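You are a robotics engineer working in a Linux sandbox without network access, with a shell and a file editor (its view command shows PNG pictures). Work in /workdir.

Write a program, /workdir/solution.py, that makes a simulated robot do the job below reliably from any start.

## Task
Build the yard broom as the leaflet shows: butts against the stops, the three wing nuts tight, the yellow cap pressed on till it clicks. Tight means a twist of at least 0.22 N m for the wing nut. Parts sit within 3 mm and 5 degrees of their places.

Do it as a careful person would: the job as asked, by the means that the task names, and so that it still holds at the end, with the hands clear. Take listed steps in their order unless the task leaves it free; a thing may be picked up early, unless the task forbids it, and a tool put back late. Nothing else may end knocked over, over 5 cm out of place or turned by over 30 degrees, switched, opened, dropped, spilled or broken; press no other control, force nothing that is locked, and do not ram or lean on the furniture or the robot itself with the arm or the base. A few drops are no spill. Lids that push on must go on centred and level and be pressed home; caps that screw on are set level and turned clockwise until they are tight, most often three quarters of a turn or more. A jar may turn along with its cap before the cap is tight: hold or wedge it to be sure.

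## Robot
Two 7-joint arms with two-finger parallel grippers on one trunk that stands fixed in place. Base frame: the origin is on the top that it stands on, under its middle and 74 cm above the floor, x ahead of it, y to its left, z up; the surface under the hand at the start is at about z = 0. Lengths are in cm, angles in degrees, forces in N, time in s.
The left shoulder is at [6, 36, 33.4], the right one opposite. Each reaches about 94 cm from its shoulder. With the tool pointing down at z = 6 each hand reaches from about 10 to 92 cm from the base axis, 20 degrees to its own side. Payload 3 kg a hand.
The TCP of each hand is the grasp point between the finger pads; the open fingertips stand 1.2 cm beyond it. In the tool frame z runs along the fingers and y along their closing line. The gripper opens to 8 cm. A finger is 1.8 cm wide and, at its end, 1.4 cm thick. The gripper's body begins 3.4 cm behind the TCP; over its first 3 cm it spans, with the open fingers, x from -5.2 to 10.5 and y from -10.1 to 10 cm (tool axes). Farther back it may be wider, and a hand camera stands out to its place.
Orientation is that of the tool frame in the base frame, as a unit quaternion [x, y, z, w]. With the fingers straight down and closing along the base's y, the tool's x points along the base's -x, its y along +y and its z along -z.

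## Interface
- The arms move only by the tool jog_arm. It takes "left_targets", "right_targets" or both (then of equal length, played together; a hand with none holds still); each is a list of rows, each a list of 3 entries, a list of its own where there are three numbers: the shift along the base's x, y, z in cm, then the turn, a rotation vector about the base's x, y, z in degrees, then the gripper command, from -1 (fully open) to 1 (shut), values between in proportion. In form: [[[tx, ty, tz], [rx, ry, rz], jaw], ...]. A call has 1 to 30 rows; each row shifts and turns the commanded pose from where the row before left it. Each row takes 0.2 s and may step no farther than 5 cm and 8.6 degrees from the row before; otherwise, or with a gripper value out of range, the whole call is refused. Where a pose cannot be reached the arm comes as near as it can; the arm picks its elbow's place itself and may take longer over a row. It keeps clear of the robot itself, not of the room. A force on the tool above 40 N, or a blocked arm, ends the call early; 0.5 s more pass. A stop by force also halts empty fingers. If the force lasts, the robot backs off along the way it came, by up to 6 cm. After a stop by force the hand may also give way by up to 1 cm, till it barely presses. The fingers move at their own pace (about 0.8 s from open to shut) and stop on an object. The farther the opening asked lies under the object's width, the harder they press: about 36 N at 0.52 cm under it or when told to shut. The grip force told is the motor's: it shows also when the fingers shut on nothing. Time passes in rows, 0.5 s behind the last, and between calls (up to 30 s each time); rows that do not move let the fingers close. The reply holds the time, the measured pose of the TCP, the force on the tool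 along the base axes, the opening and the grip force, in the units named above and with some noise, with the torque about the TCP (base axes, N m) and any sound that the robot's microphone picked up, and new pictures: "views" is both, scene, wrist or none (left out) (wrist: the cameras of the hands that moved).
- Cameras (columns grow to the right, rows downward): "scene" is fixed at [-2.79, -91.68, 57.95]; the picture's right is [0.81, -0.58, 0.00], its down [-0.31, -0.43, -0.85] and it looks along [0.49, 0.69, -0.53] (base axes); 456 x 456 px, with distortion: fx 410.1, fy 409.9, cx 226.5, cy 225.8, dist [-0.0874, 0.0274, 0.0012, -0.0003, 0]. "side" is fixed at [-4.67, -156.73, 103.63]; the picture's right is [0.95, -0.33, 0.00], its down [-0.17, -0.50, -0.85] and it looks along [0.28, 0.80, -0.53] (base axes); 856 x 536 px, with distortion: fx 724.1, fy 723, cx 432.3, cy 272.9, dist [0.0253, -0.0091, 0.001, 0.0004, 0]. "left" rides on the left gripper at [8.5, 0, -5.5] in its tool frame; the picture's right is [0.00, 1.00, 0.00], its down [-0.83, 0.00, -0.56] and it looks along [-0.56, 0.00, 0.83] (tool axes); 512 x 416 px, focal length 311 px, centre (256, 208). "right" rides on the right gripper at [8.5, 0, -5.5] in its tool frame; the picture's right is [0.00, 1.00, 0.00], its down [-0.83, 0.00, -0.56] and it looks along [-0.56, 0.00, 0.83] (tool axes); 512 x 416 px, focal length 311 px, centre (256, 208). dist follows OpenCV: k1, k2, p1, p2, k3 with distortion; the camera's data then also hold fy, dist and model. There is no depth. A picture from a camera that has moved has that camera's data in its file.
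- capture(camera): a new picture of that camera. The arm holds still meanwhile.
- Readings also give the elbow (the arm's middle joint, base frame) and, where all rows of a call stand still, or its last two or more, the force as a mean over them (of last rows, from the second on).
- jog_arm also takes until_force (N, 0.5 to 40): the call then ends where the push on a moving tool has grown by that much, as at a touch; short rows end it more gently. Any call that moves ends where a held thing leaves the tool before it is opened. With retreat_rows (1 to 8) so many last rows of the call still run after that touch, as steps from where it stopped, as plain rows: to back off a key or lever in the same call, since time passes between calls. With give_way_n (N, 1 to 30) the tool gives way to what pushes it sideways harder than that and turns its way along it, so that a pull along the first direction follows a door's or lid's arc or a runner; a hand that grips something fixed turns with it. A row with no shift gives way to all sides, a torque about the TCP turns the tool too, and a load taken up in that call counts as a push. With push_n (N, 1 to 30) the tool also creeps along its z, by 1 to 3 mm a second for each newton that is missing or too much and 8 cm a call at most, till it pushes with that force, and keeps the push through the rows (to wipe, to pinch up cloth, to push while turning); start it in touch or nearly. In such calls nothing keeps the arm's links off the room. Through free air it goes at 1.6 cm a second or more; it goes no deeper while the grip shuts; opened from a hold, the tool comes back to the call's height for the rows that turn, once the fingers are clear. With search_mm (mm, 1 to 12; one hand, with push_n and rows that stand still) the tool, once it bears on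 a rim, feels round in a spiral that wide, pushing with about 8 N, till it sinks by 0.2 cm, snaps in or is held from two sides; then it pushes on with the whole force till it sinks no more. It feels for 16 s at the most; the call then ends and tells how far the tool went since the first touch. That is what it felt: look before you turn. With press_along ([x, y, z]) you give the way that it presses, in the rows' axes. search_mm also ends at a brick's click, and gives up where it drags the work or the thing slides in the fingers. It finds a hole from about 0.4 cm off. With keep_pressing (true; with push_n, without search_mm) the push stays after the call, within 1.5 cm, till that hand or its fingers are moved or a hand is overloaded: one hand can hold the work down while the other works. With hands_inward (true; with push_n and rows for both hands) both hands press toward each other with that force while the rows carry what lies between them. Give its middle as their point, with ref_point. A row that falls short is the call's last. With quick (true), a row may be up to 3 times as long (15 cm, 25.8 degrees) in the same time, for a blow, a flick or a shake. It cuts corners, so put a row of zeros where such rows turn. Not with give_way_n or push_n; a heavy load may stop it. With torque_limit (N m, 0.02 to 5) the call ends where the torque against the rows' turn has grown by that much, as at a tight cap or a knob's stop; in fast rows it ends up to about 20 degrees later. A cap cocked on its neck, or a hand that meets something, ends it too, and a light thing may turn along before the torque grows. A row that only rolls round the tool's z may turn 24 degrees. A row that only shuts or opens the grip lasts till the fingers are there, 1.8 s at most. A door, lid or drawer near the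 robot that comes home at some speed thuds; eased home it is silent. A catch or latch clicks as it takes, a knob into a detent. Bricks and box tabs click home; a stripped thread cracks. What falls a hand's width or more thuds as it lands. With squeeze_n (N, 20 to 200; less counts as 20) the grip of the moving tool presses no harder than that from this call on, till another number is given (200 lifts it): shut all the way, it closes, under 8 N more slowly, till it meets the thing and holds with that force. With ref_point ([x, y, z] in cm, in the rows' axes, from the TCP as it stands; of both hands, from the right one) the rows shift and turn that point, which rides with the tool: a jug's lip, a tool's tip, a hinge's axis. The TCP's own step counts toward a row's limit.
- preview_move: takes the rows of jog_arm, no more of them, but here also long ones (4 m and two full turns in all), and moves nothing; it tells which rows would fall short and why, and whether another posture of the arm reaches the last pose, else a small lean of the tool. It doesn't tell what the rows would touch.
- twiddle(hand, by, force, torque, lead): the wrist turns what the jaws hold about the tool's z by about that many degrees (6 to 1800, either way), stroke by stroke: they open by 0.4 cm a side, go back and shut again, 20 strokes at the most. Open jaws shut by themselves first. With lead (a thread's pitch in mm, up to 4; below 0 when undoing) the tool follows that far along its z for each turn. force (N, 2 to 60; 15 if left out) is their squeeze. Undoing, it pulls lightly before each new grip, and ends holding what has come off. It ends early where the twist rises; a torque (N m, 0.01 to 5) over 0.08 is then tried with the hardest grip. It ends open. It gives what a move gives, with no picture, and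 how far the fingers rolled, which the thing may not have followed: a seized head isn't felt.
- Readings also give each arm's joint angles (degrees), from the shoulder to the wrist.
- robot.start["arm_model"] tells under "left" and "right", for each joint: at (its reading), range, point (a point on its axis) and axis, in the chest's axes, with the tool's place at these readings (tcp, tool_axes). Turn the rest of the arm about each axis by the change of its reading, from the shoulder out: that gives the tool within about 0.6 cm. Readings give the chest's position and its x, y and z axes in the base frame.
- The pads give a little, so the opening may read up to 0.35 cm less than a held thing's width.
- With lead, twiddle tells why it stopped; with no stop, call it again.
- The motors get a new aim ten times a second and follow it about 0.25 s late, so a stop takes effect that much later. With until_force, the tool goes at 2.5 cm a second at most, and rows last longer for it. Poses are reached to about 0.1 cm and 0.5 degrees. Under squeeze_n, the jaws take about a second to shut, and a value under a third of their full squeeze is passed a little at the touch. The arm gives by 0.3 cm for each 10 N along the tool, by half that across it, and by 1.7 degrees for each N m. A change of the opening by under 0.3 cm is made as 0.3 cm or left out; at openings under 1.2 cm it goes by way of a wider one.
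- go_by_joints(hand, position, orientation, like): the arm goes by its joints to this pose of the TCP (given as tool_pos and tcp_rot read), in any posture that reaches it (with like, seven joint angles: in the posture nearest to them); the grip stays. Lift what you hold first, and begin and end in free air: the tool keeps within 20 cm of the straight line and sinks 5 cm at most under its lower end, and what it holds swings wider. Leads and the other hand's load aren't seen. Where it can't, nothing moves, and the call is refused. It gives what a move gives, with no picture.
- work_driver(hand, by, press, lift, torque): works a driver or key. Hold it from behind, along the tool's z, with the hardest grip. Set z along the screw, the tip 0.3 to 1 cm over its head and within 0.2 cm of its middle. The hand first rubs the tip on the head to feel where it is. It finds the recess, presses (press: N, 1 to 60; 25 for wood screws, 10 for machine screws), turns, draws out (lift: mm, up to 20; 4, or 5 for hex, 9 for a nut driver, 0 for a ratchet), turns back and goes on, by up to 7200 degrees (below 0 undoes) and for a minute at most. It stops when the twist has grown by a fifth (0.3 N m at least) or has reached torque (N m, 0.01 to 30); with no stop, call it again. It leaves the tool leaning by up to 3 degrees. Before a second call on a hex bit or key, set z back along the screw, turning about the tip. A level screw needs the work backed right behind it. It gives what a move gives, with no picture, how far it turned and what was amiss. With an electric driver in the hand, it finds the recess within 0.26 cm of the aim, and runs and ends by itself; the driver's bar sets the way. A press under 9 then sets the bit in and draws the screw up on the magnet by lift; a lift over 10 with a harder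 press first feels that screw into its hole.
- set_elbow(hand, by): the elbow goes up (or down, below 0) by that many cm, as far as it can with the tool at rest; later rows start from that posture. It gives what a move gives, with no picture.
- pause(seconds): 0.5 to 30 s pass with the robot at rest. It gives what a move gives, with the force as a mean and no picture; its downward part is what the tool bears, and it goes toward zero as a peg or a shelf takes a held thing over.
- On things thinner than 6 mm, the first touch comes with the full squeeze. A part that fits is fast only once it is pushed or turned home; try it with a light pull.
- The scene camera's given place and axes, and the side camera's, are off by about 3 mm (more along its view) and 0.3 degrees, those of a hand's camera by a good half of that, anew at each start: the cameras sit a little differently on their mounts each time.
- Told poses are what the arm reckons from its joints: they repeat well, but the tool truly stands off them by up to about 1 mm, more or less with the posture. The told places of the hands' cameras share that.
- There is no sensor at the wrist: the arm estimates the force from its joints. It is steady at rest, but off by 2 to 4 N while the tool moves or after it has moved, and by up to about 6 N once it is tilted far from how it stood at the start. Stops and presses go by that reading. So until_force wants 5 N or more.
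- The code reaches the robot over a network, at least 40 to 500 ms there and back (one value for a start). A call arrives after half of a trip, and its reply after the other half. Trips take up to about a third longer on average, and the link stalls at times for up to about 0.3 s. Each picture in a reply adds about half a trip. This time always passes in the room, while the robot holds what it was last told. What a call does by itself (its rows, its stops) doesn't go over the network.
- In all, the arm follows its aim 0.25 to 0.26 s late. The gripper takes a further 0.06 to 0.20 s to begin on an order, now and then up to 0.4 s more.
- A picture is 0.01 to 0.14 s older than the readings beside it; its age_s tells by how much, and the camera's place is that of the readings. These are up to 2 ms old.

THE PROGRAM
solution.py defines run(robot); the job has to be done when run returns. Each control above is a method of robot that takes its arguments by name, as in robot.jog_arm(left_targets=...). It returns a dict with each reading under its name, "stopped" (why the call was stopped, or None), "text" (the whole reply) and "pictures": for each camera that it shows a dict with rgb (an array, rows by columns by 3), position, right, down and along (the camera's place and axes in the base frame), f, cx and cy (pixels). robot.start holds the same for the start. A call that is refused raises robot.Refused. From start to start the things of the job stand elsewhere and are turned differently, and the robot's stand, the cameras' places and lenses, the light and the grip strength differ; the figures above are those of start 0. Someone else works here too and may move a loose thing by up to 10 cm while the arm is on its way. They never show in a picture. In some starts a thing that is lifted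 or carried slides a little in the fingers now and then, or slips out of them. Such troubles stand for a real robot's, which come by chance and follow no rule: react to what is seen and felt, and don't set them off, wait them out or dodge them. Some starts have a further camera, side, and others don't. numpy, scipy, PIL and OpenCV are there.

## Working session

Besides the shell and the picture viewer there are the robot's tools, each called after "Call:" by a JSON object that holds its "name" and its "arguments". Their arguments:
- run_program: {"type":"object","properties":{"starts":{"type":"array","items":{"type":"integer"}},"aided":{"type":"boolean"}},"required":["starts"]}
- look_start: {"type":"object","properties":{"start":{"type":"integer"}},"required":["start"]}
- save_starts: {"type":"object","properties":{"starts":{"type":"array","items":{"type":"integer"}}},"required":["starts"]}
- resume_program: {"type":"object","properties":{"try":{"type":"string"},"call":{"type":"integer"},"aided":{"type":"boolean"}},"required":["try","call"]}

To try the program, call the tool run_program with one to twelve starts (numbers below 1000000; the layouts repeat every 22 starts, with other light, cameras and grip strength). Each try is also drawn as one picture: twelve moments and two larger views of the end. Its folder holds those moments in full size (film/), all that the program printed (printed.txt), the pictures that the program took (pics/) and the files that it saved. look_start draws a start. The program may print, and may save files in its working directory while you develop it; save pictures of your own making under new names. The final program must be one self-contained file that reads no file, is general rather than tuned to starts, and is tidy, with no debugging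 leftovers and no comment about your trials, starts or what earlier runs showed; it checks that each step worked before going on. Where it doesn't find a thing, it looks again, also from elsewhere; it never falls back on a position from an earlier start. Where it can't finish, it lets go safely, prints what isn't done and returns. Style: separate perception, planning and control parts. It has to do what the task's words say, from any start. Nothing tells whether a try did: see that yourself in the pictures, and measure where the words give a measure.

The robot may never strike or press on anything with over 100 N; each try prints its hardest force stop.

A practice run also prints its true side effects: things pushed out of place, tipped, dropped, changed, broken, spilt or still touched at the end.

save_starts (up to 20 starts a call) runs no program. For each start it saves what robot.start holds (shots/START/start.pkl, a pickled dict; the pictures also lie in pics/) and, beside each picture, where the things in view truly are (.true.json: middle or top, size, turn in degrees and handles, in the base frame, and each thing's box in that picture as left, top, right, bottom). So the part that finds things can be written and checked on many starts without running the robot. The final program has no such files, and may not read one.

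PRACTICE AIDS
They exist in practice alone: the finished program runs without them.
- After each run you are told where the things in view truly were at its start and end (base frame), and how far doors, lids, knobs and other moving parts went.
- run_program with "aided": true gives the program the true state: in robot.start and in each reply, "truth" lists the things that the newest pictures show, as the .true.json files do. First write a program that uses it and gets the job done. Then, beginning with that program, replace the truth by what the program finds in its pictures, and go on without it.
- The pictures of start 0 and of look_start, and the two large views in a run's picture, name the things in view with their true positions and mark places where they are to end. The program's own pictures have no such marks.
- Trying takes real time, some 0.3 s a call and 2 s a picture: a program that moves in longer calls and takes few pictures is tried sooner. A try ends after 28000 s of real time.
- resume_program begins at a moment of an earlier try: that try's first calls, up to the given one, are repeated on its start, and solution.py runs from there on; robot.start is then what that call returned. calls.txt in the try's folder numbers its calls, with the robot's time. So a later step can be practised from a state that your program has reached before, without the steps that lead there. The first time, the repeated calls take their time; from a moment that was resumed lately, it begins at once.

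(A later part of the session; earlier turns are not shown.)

```bash
cd /workdir; sed -n '695,1082p' src/p40*.py | grep -v "^$"
```

```text
    def on_work_place(self, points):
        """Which of these points lie on the tray or on the open table before and beside the leaflet."""
        local = self.one(LEAFLET).pose.inv()(points * (1, 1, 0))
        fixed = Obstacles([thing for thing in self.fixtures if thing.kind not in (TRAY, LEAFLET)])
        return (fixed.clearances(points) > 0.7) & ((local[:, 0] < -0.5) | (np.abs(local[:, 1]) > LEAFLET_HALF + 2))
    def vacant(self, points):
        """Which of these points lie on the work place, and on no known part."""
        return self.on_work_place(points) & (Obstacles([t for t in self.parts if not t.lost]).clearances(points) > 0.7)
    def is_new(self, kind, pose):
        """Whether a thing at this pose is none of those of its kind whose places are known."""
        places = [(other.middle, other.pose.p) for other in self.all(kind) if not other.lost]
        if kind is BUNDLE:
            return all(np.linalg.norm(np.cross(np.subtract(ends, pose.p), pose.R[:, 0]), axis=1).max() > 1.2
                       or np.linalg.norm(ends[1] - pose.p) > 6.0 for ends in places)
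        return all(np.linalg.norm((middle - pose(middle_of(kind)))[:2]) > 1.3 for middle, _ in places)
    def in_the_way(self, body, margin):
        return Obstacles([thing for thing in self.parts if not thing.seat]).near(body, margin)
    def site_costs(self, axes, origins):
        """Per pose of the shell: how strained the arms are there, and how much must go by way of the table."""
        def comfort(point):
            return np.array([arm.comfort(axes @ point + origins) for arm in self.arms])
        knob, fan = KNOB_X * EX, [slot(number)(15 * EX) for number in (0, 7)]
        errands = [(self.one(BAR).middle, knob, 3.0), (self.one(COVER).pose(knob), knob, 1.5),
                   (self.one(HANDLE).pose(11 * EX), 12 * EX, 0.5)]
        errands += [(bundle.pose(15 * EX), np.mean(fan, axis=0), 0.7) for bundle in self.all(BUNDLE)]
        errands += [(washer.middle, stud, 0.7) for washer in self.all(WASHER) for stud in STUDS]
        costs = sum(cost * np.all(np.minimum(comfort(place), [[arm.comfort(source)] for arm in self.arms]) < 0.5, axis=0)
                    for source, place, cost in errands)
        alone = np.min([comfort(place).max(0) for place in (*fan, *STUDS, 12 * EX)], axis=0)
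        together = self.team_comforts(axes, origins)
        return costs - 2 * np.minimum(alone, 3) - np.minimum(together, 3) + np.minimum(np.minimum(alone, together), 0) ** 2 * 40
    def roomy_sites(self, step):
        """The axes and origins of the shell's poses, a step apart, at which broom and hands keep clear of the fixtures."""
        fixed, axes, origins = Obstacles(self.fixtures), [], []
        spots = GRID[(GRID[:, 0] > 20) & (GRID[:, 0] < 64) & (GRID[:, 1] % step == 0)]
        rooms = [(fixed.clearances(GRID, z), balls([solid._replace(high=(*solid.high[:2], solid.low[2]))
                                                    for room in kinds for solid in room.solids], 3.0))
                 for z, kinds in ((1.0, (TAIL_ROOM, TIPS_ROOM, LANE_ROOM, FAN_ROOM, HEAD_ROOM)), (7.0, (HAND_ROOM,)))]
        for yaw in range(2, 360, 2 * step):
            free = spots
            for clearances, body in rooms:
                for points in np.array_split(moved(Pose.flat(0, 0, 0, yaw), body), 8):
                    free = free[np.all(clearances[grid_cells(free[:, None] + points[:, :2])] > 0.9, axis=1)]
            axes += [turn(yaw * EZ)] * len(free)
            origins += [(*spot, 0.0) for spot in free]
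        return np.reshape(axes, (-1, 3, 3)), np.reshape(origins, (-1, 3))
    def likely_sites(self, count):
        """Poses for the shell, well apart, that leave room for the broom; each with its cost, best first."""
        for step in (2, 1):
            axes, origins = self.roomy_sites(step)
            costs = self.site_costs(axes, origins)
            if np.sum(costs < 20) > 50:
                break
        loose = Obstacles([thing for thing in self.parts if thing.kind is not SHELL])
        head, rest = balls(HEAD_ROOM.solids, 2.5), balls(FAN_ROOM.solids + LANE_ROOM.solids + TAIL_ROOM.solids, 2.5)
        found, fixed, tail = [], Obstacles(self.fixtures), balls(TAIL_ROOM.solids, 3.0)
        for number in np.argsort(costs)[:min(1500, np.sum(costs < 40))]:
            pose = Pose(origins[number], axes[number])
            cost = sum(2.0 if thing.kind is BUNDLE else 1.0 for thing in loose.near(moved(pose, head), 1.0))
            cost += 1.5 * (3.0 - fixed.gaps(moved(pose, tail), 3.0).min())
            found.append((costs[number] + cost + 0.3 * len(loose.near(moved(pose, rest), 0.5)), pose))
        sites = []
        for cost, pose in sorted(found, key=lambda site: site[0]):
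            if all(np.linalg.norm(pose(STUDS) - other(STUDS), axis=1).max() > 4.0 for _, other in sites):
                sites.append((cost, pose))
        return sites[:count]
    def rehearse(self, site):
        """Play the whole job through in thought; tell how much has to go by way of the table."""
        shop, cost = copy.copy(self), 0.0
        shop.parts, shop.site = [copy.copy(thing) for thing in self.parts], site
        if not shop.room_for_two():
            raise Trouble("there is no room for both arms")
        for _ in range(MOST_MOVES):
            way = shop.next_move()
            if way is None:
                return cost
            way.thing.seat = way.seat
            way.thing.pose = way.target if way.seat else way.thing.kind.rest(way.target)
            cost += 0 if way.seat else 8.0 if way.grasp.opening == 0 else 3.0 if way.thing.kind in (WASHER, BAR) else 0.6
            if cost > 45:
                break
            log('   ', way.thing.kind.name, way.arm.side, 'IN' if way.seat else way.thing.middle[:2])
        raise Trouble("the plan leads nowhere")
    def choose_site(self):
        """The best of the first few likely sites at which the whole job can be done."""
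        workable = []
        for cost, site in self.likely_sites(12):
            try:
                workable.append((cost + self.rehearse(site), site))
                log('site', fp(site), round(cost, 1), round(workable[-1][0], 1))
            except Trouble:
                log('site', fp(site), round(cost, 1), __import__('sys').exc_info()[1])
                continue
            if len(workable) == 3:
                break
        if not workable:
            raise Trouble("there is no room to build the broom")
        self.site = self.planned = min(workable, key=lambda choice: choice[0])[1]
    def parking_stance(self, arm):
        """High up and drawn in, turned away from the other arm, as far as the wall lets hand and elbow."""
        walls, pinch = Obstacles(self.all(WALL)), np.clip(27 - arm.wall + arm.shoulder[1], 0, 10)
        for yaw in np.sign(arm.shoulder[1]) * np.arange(50, -31, -10):
            stance = np.r_[arm.shoulder[:2] + (32 + pinch) * level(yaw)[:2], 42 - 0.6 * pinch, yaw, 0, 0]
            if not walls.near(moved(stance_pose(stance), gripper_balls(8.0)), 6.0):
                break
        return stance
    def allows(self, arm, tool, opening, obstacles, peek=0.0):
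        """Whether the arm can come down to this tool pose from above."""
        if tool.R[2, 2] > -0.3 or np.linalg.norm((tool.p - arm.shoulder)[:2]) > 90:
            return False
        stance, hand = arm.stance(tool), gripper_balls(round(opening, 1))
        body, above = moved(tool, hand), [backed(stance, HOVER), backed(stance, HOVER, peek)]
        way = np.array([stance, raised(stance, LIFT), *above])
        return (lowest(body) > -0.05 and arm.ease(way) > 0 and not obstacles.near(body, 0.1)
                and not self.was_refused(arm, stance) and not obstacles.arm_gaps(arm, way).any()
                and arm.passes(way, self.barriers[arm], self.caution)
                and not any(obstacles.near(moved(stance_pose(up), hand), 0.9) for up in above))
    def was_refused(self, arm, stance):
        return any(other is arm and np.all(np.abs(stance - failed) < (2, 2, 10, 12, 5, 5)) for other, failed in self.refused)
    def failures_at(self, spot):
        return sum(np.linalg.norm((stance[:3] - spot)[:2]) < 1.5 for _, stance in self.refused)
    def picks(self, thing, pose, exact=False, without=(), also=(), under=np.inf):
        """The arms and grasps, under a cost, by which a thing at this pose can be taken, were some things gone or others there."""
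        obstacles = self.obstacles(thing, *without, also=also)
        askew = thing.kind not in (GRIP, CAP) and not is_level(pose) or thing.kind in (GRIP, CAP) and abs(pose.R[2, 0]) > 0.09
        if exact and askew or obstacles.pin(moved(pose, balls(thing.kind.solids))):
            return []
        if isinstance(pose, Spot):
            grasps = [] if exact or self.failures_at(pose.p) > 1 else blind_grasps(thing.kind, pose, obstacles)
        else:
            grasps = thing.kind.grasps(pose)
        grasps = [grasp._replace(peek=grasp.peek * exact) for grasp in grasps if grasp.cost < under and (grasp.exact or not exact)]
        return [(arm, grasp) for grasp in grasps for arm in self.arms
                if self.allows(arm, pose @ grasp.tool, grasp.opening, obstacles, grasp.peek)
                and not obstacles.near(moved(pose @ grasp.tool, gripper_balls(round(grasp.width, 1))), 0.0)]
    def effort(self, way):
        """What a transfer costs: a poor grasp, much turning, a strained arm."""
        start, goal = (way.arm.stance(end @ way.grasp.tool) for end in (way.thing.pose, way.target))
        return way.grasp.cost + abs(goal[3] - start[3]) / 60 - min(way.arm.ease([start, goal]), 6.0)
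    def fittings(self, thing, picks, seats):
        """The transfers by which these picks go on into these seats."""
        fixed = Obstacles(self.fixtures)
        arms = self.turners(seats[0]) if thing.kind is NUT else self.team()[:1] if thing.kind in (GRIP, CAP) else self.arms
        return (Transfer(thing, arm, grasp, self.site @ seat, seat) for arm, grasp in picks if arm in arms
                for seat in seats if self.allows(arm, self.site @ seat @ grasp.tool, grasp.opening, fixed))
    def fitters(self, thing, seats):
        """The arms that can put a thing in one of these seats."""
        grasps = [grasp for grasp in thing.kind.grasps(self.site @ seats[0]) if grasp.exact]
        return [arm for arm in self.arms if any(self.fittings(thing, [(arm, grasp) for grasp in grasps], seats))]
    def deliveries(self, thing, seats):
        """The ways to bring a thing to one of these seats, best first."""
        return sorted(self.fittings(thing, self.picks(thing, thing.pose, exact=True), seats), key=self.effort)
    def parkings(self, thing, picks, takers):
        """Ways to set a thing down clear of all else and of the broom, best within reach of one of the takers."""
        others = self.obstacles(thing)
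        room = np.min([others.clearances(GRID) - 1.6, Obstacles(self.rooms(thing.kind)).clearances(GRID) - 2.0,
                       GRID[:, 0] - 12.0, 78.0 - GRID[:, 0]], axis=0)
        spots = GRID[(room > 0) & np.all(GRID % 2 == 0, axis=1)]
        spots = np.column_stack([spots, np.zeros(len(spots))])
        reach = np.minimum(np.max([arm.comfort(spots) for arm in takers], axis=0), np.linalg.norm(spots, axis=1) - 20)
        base = np.linalg.norm(spots - thing.middle, axis=1) / 10 - np.minimum(reach, 0) * 2 - np.minimum(reach, 8) / 3
        body, choices = balls(thing.kind.solids, 2.5), []
        for number, (arm, grasp) in enumerate(picks[:12]):
            for spin in range(-180, 180, 15):
                tool = tool_pose((0, 0, 0), arm.stance(thing.pose @ grasp.tool)[3] + spin, grasp.put)
                target = tool @ grasp.tool.inv()
                height = 0.08 - min(lowest(moved(target, body)), -lowest_corner(grasp.put))
                target = target.shifted(height * EZ - target(middle_of(thing.kind)) * (1, 1, 0))
                tool, footprint = target @ grasp.tool, moved(target, body)
                need = footprint[:, 3] + (4.0 + 4 * self.caution / 3) * (footprint[:, 2] > 6)
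                spare = np.min(room[grid_cells(spots[:, None, :2] + footprint[:, :2])] - need, axis=1)
                free = spots[spare > 0]
                if not len(free):
                    continue
                stances = arm.stance(tool) + np.column_stack([free, np.zeros_like(free)])
                ease = np.minimum(arm.eases(stances), arm.eases(raised(stances, LIFT)))
                costs = ((base - np.minimum(spare, 5.0 if thing.kind is NUT else 2.5))[spare > 0] + grasp.cost + number / 4
                         + abs(spin) / 60 - np.minimum(ease, 4) / 2 + 1000 * (ease <= 0))
                for rank in range(8):
                    best = np.argmin(costs)
                    if costs[best] < 500:
                        choices.append((costs[best] + rank, arm, grasp, target.shifted(free[best])))
                    costs[np.linalg.norm(free - free[best], axis=1) < 5.0] += 1000
        for _, arm, grasp, target in sorted(choices, key=lambda choice: choice[0]):
            if self.allows(arm, target @ grasp.tool, grasp.opening, others):
                yield Transfer(thing, arm, grasp, target)
    def side_step(self, thing, seats=None):
        """A move of a thing to where it can be fitted from, or at least nearer to that; None if there is none.
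        Without seats it must go in any case, and any place will do from which it can be taken again.
        """
        wanted, rooms = seats or self.free_seats(thing.kind), self.rooms(thing.kind)
        takers = self.fitters(thing, wanted) or self.arms
        picks = sorted(self.picks(thing, thing.pose), key=lambda pick: self.effort(Transfer(thing, *pick, thing.pose)))
        def merit(pose):
            if any(self.fittings(thing, self.picks(thing, pose, exact=True, also=rooms), wanted)):
                return 3
            retakes = self.picks(thing, pose, also=rooms, under=LAST_RESORT + 1)
            arms = [arm for arm, grasp in retakes if grasp.cost < LAST_RESORT]
            return bool(arms) + any(arm in takers for arm in arms) or 0.5 * bool(retakes)
        best = (merit(thing.pose) if seats else 0, None)
        for count, way in enumerate(itertools.islice(self.parkings(thing, picks, takers) if picks else (), 150)):
            best = max(best, (merit(thing.kind.rest(way.target)), way), key=lambda choice: choice[0])
            if best[0] == 3 or best[1] and (count > 60 or way.grasp.cost >= LAST_RESORT and best[0] == 2):
                break
        return best[1]
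    def drag(self, thing):
        """A pull of a thing, under the shut fingers, to where it can be taken or has more room; None if there is none."""
        others, body, middle = self.obstacles(thing), thing.body, thing.middle
        gaps = others.gaps(body, 2.0)
        top = np.max((body[:, 2] + body[:, 3])[np.linalg.norm((body[:, :3] - middle)[:, :2], axis=1) < 1.6])
        tools = [tool_pose((*middle[:2], top), yaw, pitch) @ Pose((ahead, aside, -FINGERTIP))
                 for ahead, pitch in ((0, 0), (0.9, -20), (-0.9, 20), (0.85, 0), (-0.85, 0)) for aside in (0, 0.8, -0.8)
                 for yaw in thing.pose.yaw + np.arange(90, 450, 15)]
        touches = [(arm, tool) for tool in tools for arm in self.arms if self.allows(arm, tool, 0.0, others)]
        merits = []
        for yaw, length in itertools.product(thing.pose.yaw + np.arange(0, 360, 30), (2.0, 4.0, 7.0)) if touches else ():
            shift = length * level(yaw)
            steps = [body + (*share * shift, 0) for share in np.linspace(0.2, 1, 5)]
            if np.all(others.gaps(np.vstack(steps), 2.0) > np.minimum(gaps, 0.2) - 0.15):
                costs = [grasp.cost for _, grasp in self.picks(thing, thing.pose.shifted(shift))]
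                merits.append((np.sum(others.gaps(steps[-1], 2.0) - gaps) + 10 - min(costs, default=60) / 6 - length / 5, shift))
        for merit, shift in sorted(merits, key=lambda choice: -choice[0]):
            for arm, tool in touches[:24] if merit > 0 else ():
                if all(self.allows(arm, tool.shifted(share * shift), 0.0, others) for share in (0.5, 1)):
                    return Transfer(thing, arm, Grasp(thing.pose.inv() @ tool, 0.0, 0.0, touch=True), thing.pose.shifted(shift))
    def rolling(self, handle):
        """A stroke of the shut fingers across the handle that rolls it on to its next flat side; None if there is no room."""
        others = self.obstacles(handle)
        for yaw, x, aside, arm in itertools.product((0, 180, 90, -90), (14, 11.5, 17), (QUARTER_ROLL, -QUARTER_ROLL), self.arms):
            tool, shift = tool_pose((x, -aside / 4, HANDLE_RADIUS + FINGERTIP), yaw), aside * handle.pose.R[:, 1]
            if (not any(others.near(handle.body + (*share * shift, 0), 0.1) for share in (0.3, 0.6))
                    and all(self.allows(arm, (handle.pose @ tool).shifted(share * shift), 0.0, others) for share in (0, 1))):
                return Transfer(handle, arm, Grasp(tool, 0.0, 0.0, touch=True), handle.pose.shifted(shift))
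        return None
    def make_way(self, things, seats=None):
        """A side step of one of these things or, failing that, of a thing that keeps the hands from one; at last a drag."""
        blockers = (other for thing in things for other in self.parts if other is not thing and not other.seat
                    and len(self.picks(thing, thing.pose, without=[other])) > len(self.picks(thing, thing.pose)))
        stuck = [thing for thing in things if self.dragging and not self.picks(thing, thing.pose)]
        neighbours = (other for thing in stuck for other in self.in_the_way(thing.body, 2.0) if other is not thing)
        for way in itertools.chain((self.side_step(thing, seats) for thing in things), map(self.side_step, blockers),
                                   map(self.drag, itertools.chain(stuck, neighbours))):
            if way:
                return way
        raise Trouble(f"the {things[0].kind.name} cannot be moved")
    def toward_groove(self, seat, blocked):
        """A move toward filling a groove, best with a bundle that is in its way; blocked tells what lies before each groove."""
        bundles = sorted([thing for thing in blocked[seat] if thing.kind is BUNDLE] or self.loose(BUNDLE),
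                         key=lambda bundle: -sum(bundle in things for things in blocked.values()))
        if any(thing is not bundles[0] for thing in blocked[seat]):
            return self.make_way([t for t in blocked[seat] if t.kind is not BUNDLE] or bundles[::-1])
        ways = (way for bundle in bundles for way in self.deliveries(bundle, [seat]))
        return next(ways, None) or self.make_way(bundles, [seat])
    def next_bundle(self):
        """A move toward filling the groove that has least in its way or, if need be, one of the next two."""
        body = balls(BUNDLE.solids)
        blocked = {seat: self.in_the_way(moved(self.site @ seat, body), 2.0) for seat in self.free_seats(BUNDLE)}
        seats = sorted(blocked, key=lambda s: len(blocked[s]) - 0.9 * any(thing.kind is BUNDLE for thing in blocked[s]))
        *first, last = seats[:3 if self.caution == DARING else 1]
        for seat in first:
            with contextlib.suppress(Trouble):
                return self.toward_groove(seat, blocked)
        return self.toward_groove(last, blocked)
    def hemmed_in(self):
        """The parts that can be taken now, but not once the broom has grown beside them."""
        for thing in self.parts:
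            rooms = self.rooms(thing.kind) if thing.kind in (WASHER, NUT, GRIP, CAP) else self.rooms(SHELL)
            if (thing.kind is not SHELL and Obstacles(rooms).near(thing.body, 10.0) and self.picks(thing, thing.pose)
                    and not self.picks(thing, thing.pose, also=rooms)):
                yield thing
    def next_part(self, kind, room):
        """A move toward filling the seat of this kind that the fewest loose parts can get to."""
        blockers = [t for t in self.in_the_way(moved(self.site, balls(room.solids)), 1.0) if t.kind is not kind]
        if blockers:
            return self.make_way(sorted(blockers, key=lambda thing: thing.kind is not HANDLE))
        if kind is HANDLE and abs(self.one(HANDLE).roll) > MOST_ROLL:
            return self.rolling(self.one(HANDLE)) or self.make_way(self.loose(HANDLE))
        if kind is SHELL:
            for way in filter(None, map(self.side_step, self.hemmed_in())):
                return way
        groups = [list(seats) for _, seats in itertools.groupby(self.free_seats(kind), lambda seat: tuple(seat.p))]
        seats, ways = min(((seats, [way for thing in self.loose(kind) for way in self.deliveries(thing, seats)])
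                           for seats in groups), key=lambda choice: len({way.thing for way in choice[1]}))
        if not ways:
            return self.make_way(self.loose(kind), seats)
        return min(ways, key=self.effort)
    def next_move(self):
        """The transfer that the job calls for next; None when all is fitted. The means grow bolder till there is one."""
        for self.caution, self.dragging in ((CAUTION, False), (DARING, False), (DARING, True)):
            try:
                return self.plan_move()
            except Trouble:
                if self.dragging:
                    self.refused.clear()
                    raise
    def plan_move(self):
        """A standing grip is laid down early, lest it be knocked over; else the leaflet sets the order."""
        grip = self.one(GRIP)
        if is_upright(grip.pose, 0) and self.picks(grip, grip.pose, under=LAST_RESORT):
            way = self.side_step(grip)
            if way and way.grasp.cost < LAST_RESORT:
                return way
        for kind, _, room in STEPS:
            if self.loose(kind):
                return self.next_bundle() if kind is BUNDLE else self.next_part(kind, room)
        return None
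    def routes(self, arm, start, goal, opening, load, obstacles, barrier):
        """Ways from one stance to another, clear of the obstacles and the other arm: up, across, by a hub if need be, down.
        A way may come as near to a thing as its ends do. A tool that leans far may be righted before it rises.
        A small load goes round the bundles rather than over them.
        """
        bodies = ([] if load is None else [load]) + [gripper_balls(round(opening, 1))]
        first_gap, last_gap = (gap_between(arm.bulk(end), barrier) - 0.3 for end in (start, goal))
        leeway = min(CAUTION, first_gap, max(last_gap, DARING - 1.0))
        margins = [np.minimum(obstacles.gaps(moved(stance_pose(start), body), 0.9),
                              np.maximum(obstacles.gaps(moved(stance_pose(goal), body), 0.9), 0.1)) - 0.1 for body in bodies]
        floors = [min(lowest(moved(stance_pose(start), body)) - 0.1, 0.5) for body in bodies]
        arm_margins = np.minimum(obstacles.arm_gaps(arm, start), np.maximum(obstacles.arm_gaps(arm, goal), -LINK_SLACK))
        arm_margins -= 0.5 * (arm_margins < 0)
        def clear(stances):
            stances = np.vstack([between(a, b, 2.5, 6.0) for a, b in zip([start, *stances], stances)])
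            if (arm.ease(stances) < min(0.0, arm.ease(start) - 1.0) or not arm.passes(stances, barrier, leeway)
                    or np.any(obstacles.arm_gaps(arm, stances) < arm_margins)):
                return False
            axes = stance_axes(stances)
            for body, margin, floor in zip(bodies, margins, floors):
                points = (body[:, :3] @ axes.transpose(0, 2, 1) + stances[:, None, :3]).reshape(-1, 3)
                swept = np.column_stack([points, np.tile(body[:, 3], len(stances))])
                if (lowest(swept) < floor or np.any(obstacles.gaps(swept, 0.9) < margin)
                        or body is load and gap_between(swept, barrier[:len(arm.HAND_BULK)]) < 2.0):
                    return False
            return True
        def cost(way):
            spots = np.array(way)[:, :3]
            weights = 1 + 6 * self.over_fan(np.linspace(spots[:-1], spots[1:], 12)).mean(0) if small else 1
            return 3 * len(way) + np.sum(weights * np.linalg.norm(np.diff(spots[:, :2], axis=0), axis=1))
        small = load is not None and np.ptp(load[:, :3], axis=0).max() < CAP_LENGTH and self.fitted(BUNDLE)
        first, last = (end * (1, 1, 1, 1, 0, 0) for end in (start, goal))
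        crossings = [[start, goal], [start, first, last, goal]]
        for x, y in itertools.product(range(30, 62, 6), range(-48, 84, 8)):
            turns = [np.array([x, y, 0, yaw, 0, 0]) for yaw in (start[3], (start[3] + goal[3]) / 2, goal[3])]
            crossings += [[start, turns[1], goal], [start, *turns[::2], goal], [start, first, *turns[::2], last, goal]]
        rises = {0, 3, 7, 12, 20, 30, abs(start[2] - goal[2])}
        choices = [(min(rise, 14) + rise / 10 + length, rise, way)
                   for way, length in zip(crossings, map(cost, crossings)) for rise in rises]
        for _, rise, way in sorted(choices, key=lambda choice: choice[0])[:900]:
            way = np.array(way)
            way[:, 2] = np.maximum(way[:, 2], min(start[2], goal[2]) + rise)
            righted = [[first, way[0] * (1, 1, 1, 1, 0, 0), *way[1:]]] * int(abs(start[4]) > 25)
            yield from ([*stances, goal] for stances in filter(clear, [way, *righted]))
```

```bash
cd /workdir && cat dev/full.py && cat tmp/p4.txt; ps aux | grep -v grep | grep python | head; cat fuzz/a.txt | grep -c . ; grep FAIL fuzz/a.txt | head -20
```

```text
_run = run
def run(robot):
    job, t0 = Job(Spy(robot)), time.time()
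    guarded(job, until=lambda: time.time() - t0 > 60 * 150)
    try: job.stand_down()
    except Exception: traceback.print_exc(file=_log); print('STAND DOWN FAILED')
    if job.undone(): print(job.undone())
    log('END', job.undone(), 'cpu', round(time.process_time()), 'wall min', round((time.time() - t0) / 60))
122
112 L18 FAIL the bundle cannot be moved 31s 9 | gripL>28,68 handL>34,66 bundL>58,62 DROP-bundL>32,2 MOVED-bund>55,2 bundL>64,4 bundL>58,2 bundL>26,76 capL>56,26
126 L10 FAIL the grip cannot be moved 51s 32 | gripL>32,24 handL>54,10 bundL>38,34 bundR>60,-26 bundL>70,38 bundL>36,40 bundL>32,48 MOVED-shel>20,15 capR>44,-32 shelR bundL bundL bundR bundR bundL bundL bundL>60,-28 bundR bundL clamL handL coveL washL washL DROP-washR>41,23 washL wingL wingL>58,4 wingR>60,28 wingL wingR>44,38 wingL
140 L2 FAIL the clamp bar cannot be moved 14s 17 | gripL>20,4 handR>68,-22 capR>60,10 wingL>24,14 shelR bundL bundL DROP-bundL>36,-19 bundL bundL bundL bundL bundL bundL>22,-18 DROP-bundL>22,-22 MOVED-clam>63,27 bundL
146 L8 FAIL the clamp bar cannot be moved 13s 19 | gripL>48,52 handL>34,66 capL>60,14 wingL>28,24 wingR>22,14 shelL bundL bundL DROP-bundL>46,-9 bundL bundL DROP-bundL>52,-7 bundL bundL bundL DROP-bundR>18,-5 bundL DROP-clamL>62,42 coveL~!>67,63
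157 L19 FAIL the cap cannot be moved 20s 34 | MOVED-bund>65,-12 gripL>20,6 handR>60,-10 capL>58,14 wingL>66,52 shelR bundL bundL bundL bundL bundL bundL bundL>22,-12 bundL bundR>24,-6 bundL clamL handL coveL DROP-washL>45,26 washL washL washL wingL>56,56 wingL wingL>70,56 DROP-wingL>70,60 wingL>56,58 wingL wingL>56,56 wingL gripL DROP-capL>46,29 capL~!>44,30
161 L1 FAIL the washer cannot be moved 9s 21 | gripL>24,70 handL>30,68 capL>58,28 shelL bundL bundL bundL DROP-bundL>44,2 bundL bundL bundL bundL bundR>22,-0 bundL clamL handL coveL DROP-washL>40,35 washL DROP-washL>49,42 washL
179 L19 FAIL the cap cannot be moved 10s 31 | gripL>20,6 handL>34,64 capL>58,14 wingL>66,52 shelR bundL bundL DROP-bundL>36,-8 bundL bundL bundL bundL bundL bundL>22,-12 bundL clamL handL coveL washL washL washL wingL>56,56 wingL wingL>70,56 MOVED-cap>60,10 wingL wingL>56,56 wingL gripL capL>58,4 DROP-capL>44,36
190 L8 FAIL the clamp bar cannot be moved 9s 17 | gripL>48,52 handL>34,66 capL>60,14 wingL>28,26 wingR>22,14 shelL bundL MOVED-clam>62,31 bundL bundL bundL bundL bundL bundL bundR>24,-10 bundL clamL~!>63,30
212 L8 FAIL the clamp bar cannot be moved 10s 17 | MOVED-clam>63,28 gripL>48,52 handL>34,66 capL>60,12 wingL>28,24 wingR>22,14 shelL bundL bundL bundL bundL bundL bundL bundL bundR>24,-10 bundL capL~!>59,11
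220 L14 FAIL the clamp bar cannot be moved 25s 27 | gripL>70,52 handL>36,64 capR>58,14 wingL>20,16 shelR>32,34 shelR bundL bundL bundL bundL bundL bundL bundL bundR>18,-10 DROP-bundL>22,-9 bundL DROP-clamL>62,37 gripL~!>72,52 wingL~!>61,35 MOVED-cap>53,17 capL>58,14 clamL~!>62,41 DROP-clamL>64,38 gripL~!>73,54 wingL~!>61,37 wingL~!>62,39 wingL~!>60,43
```

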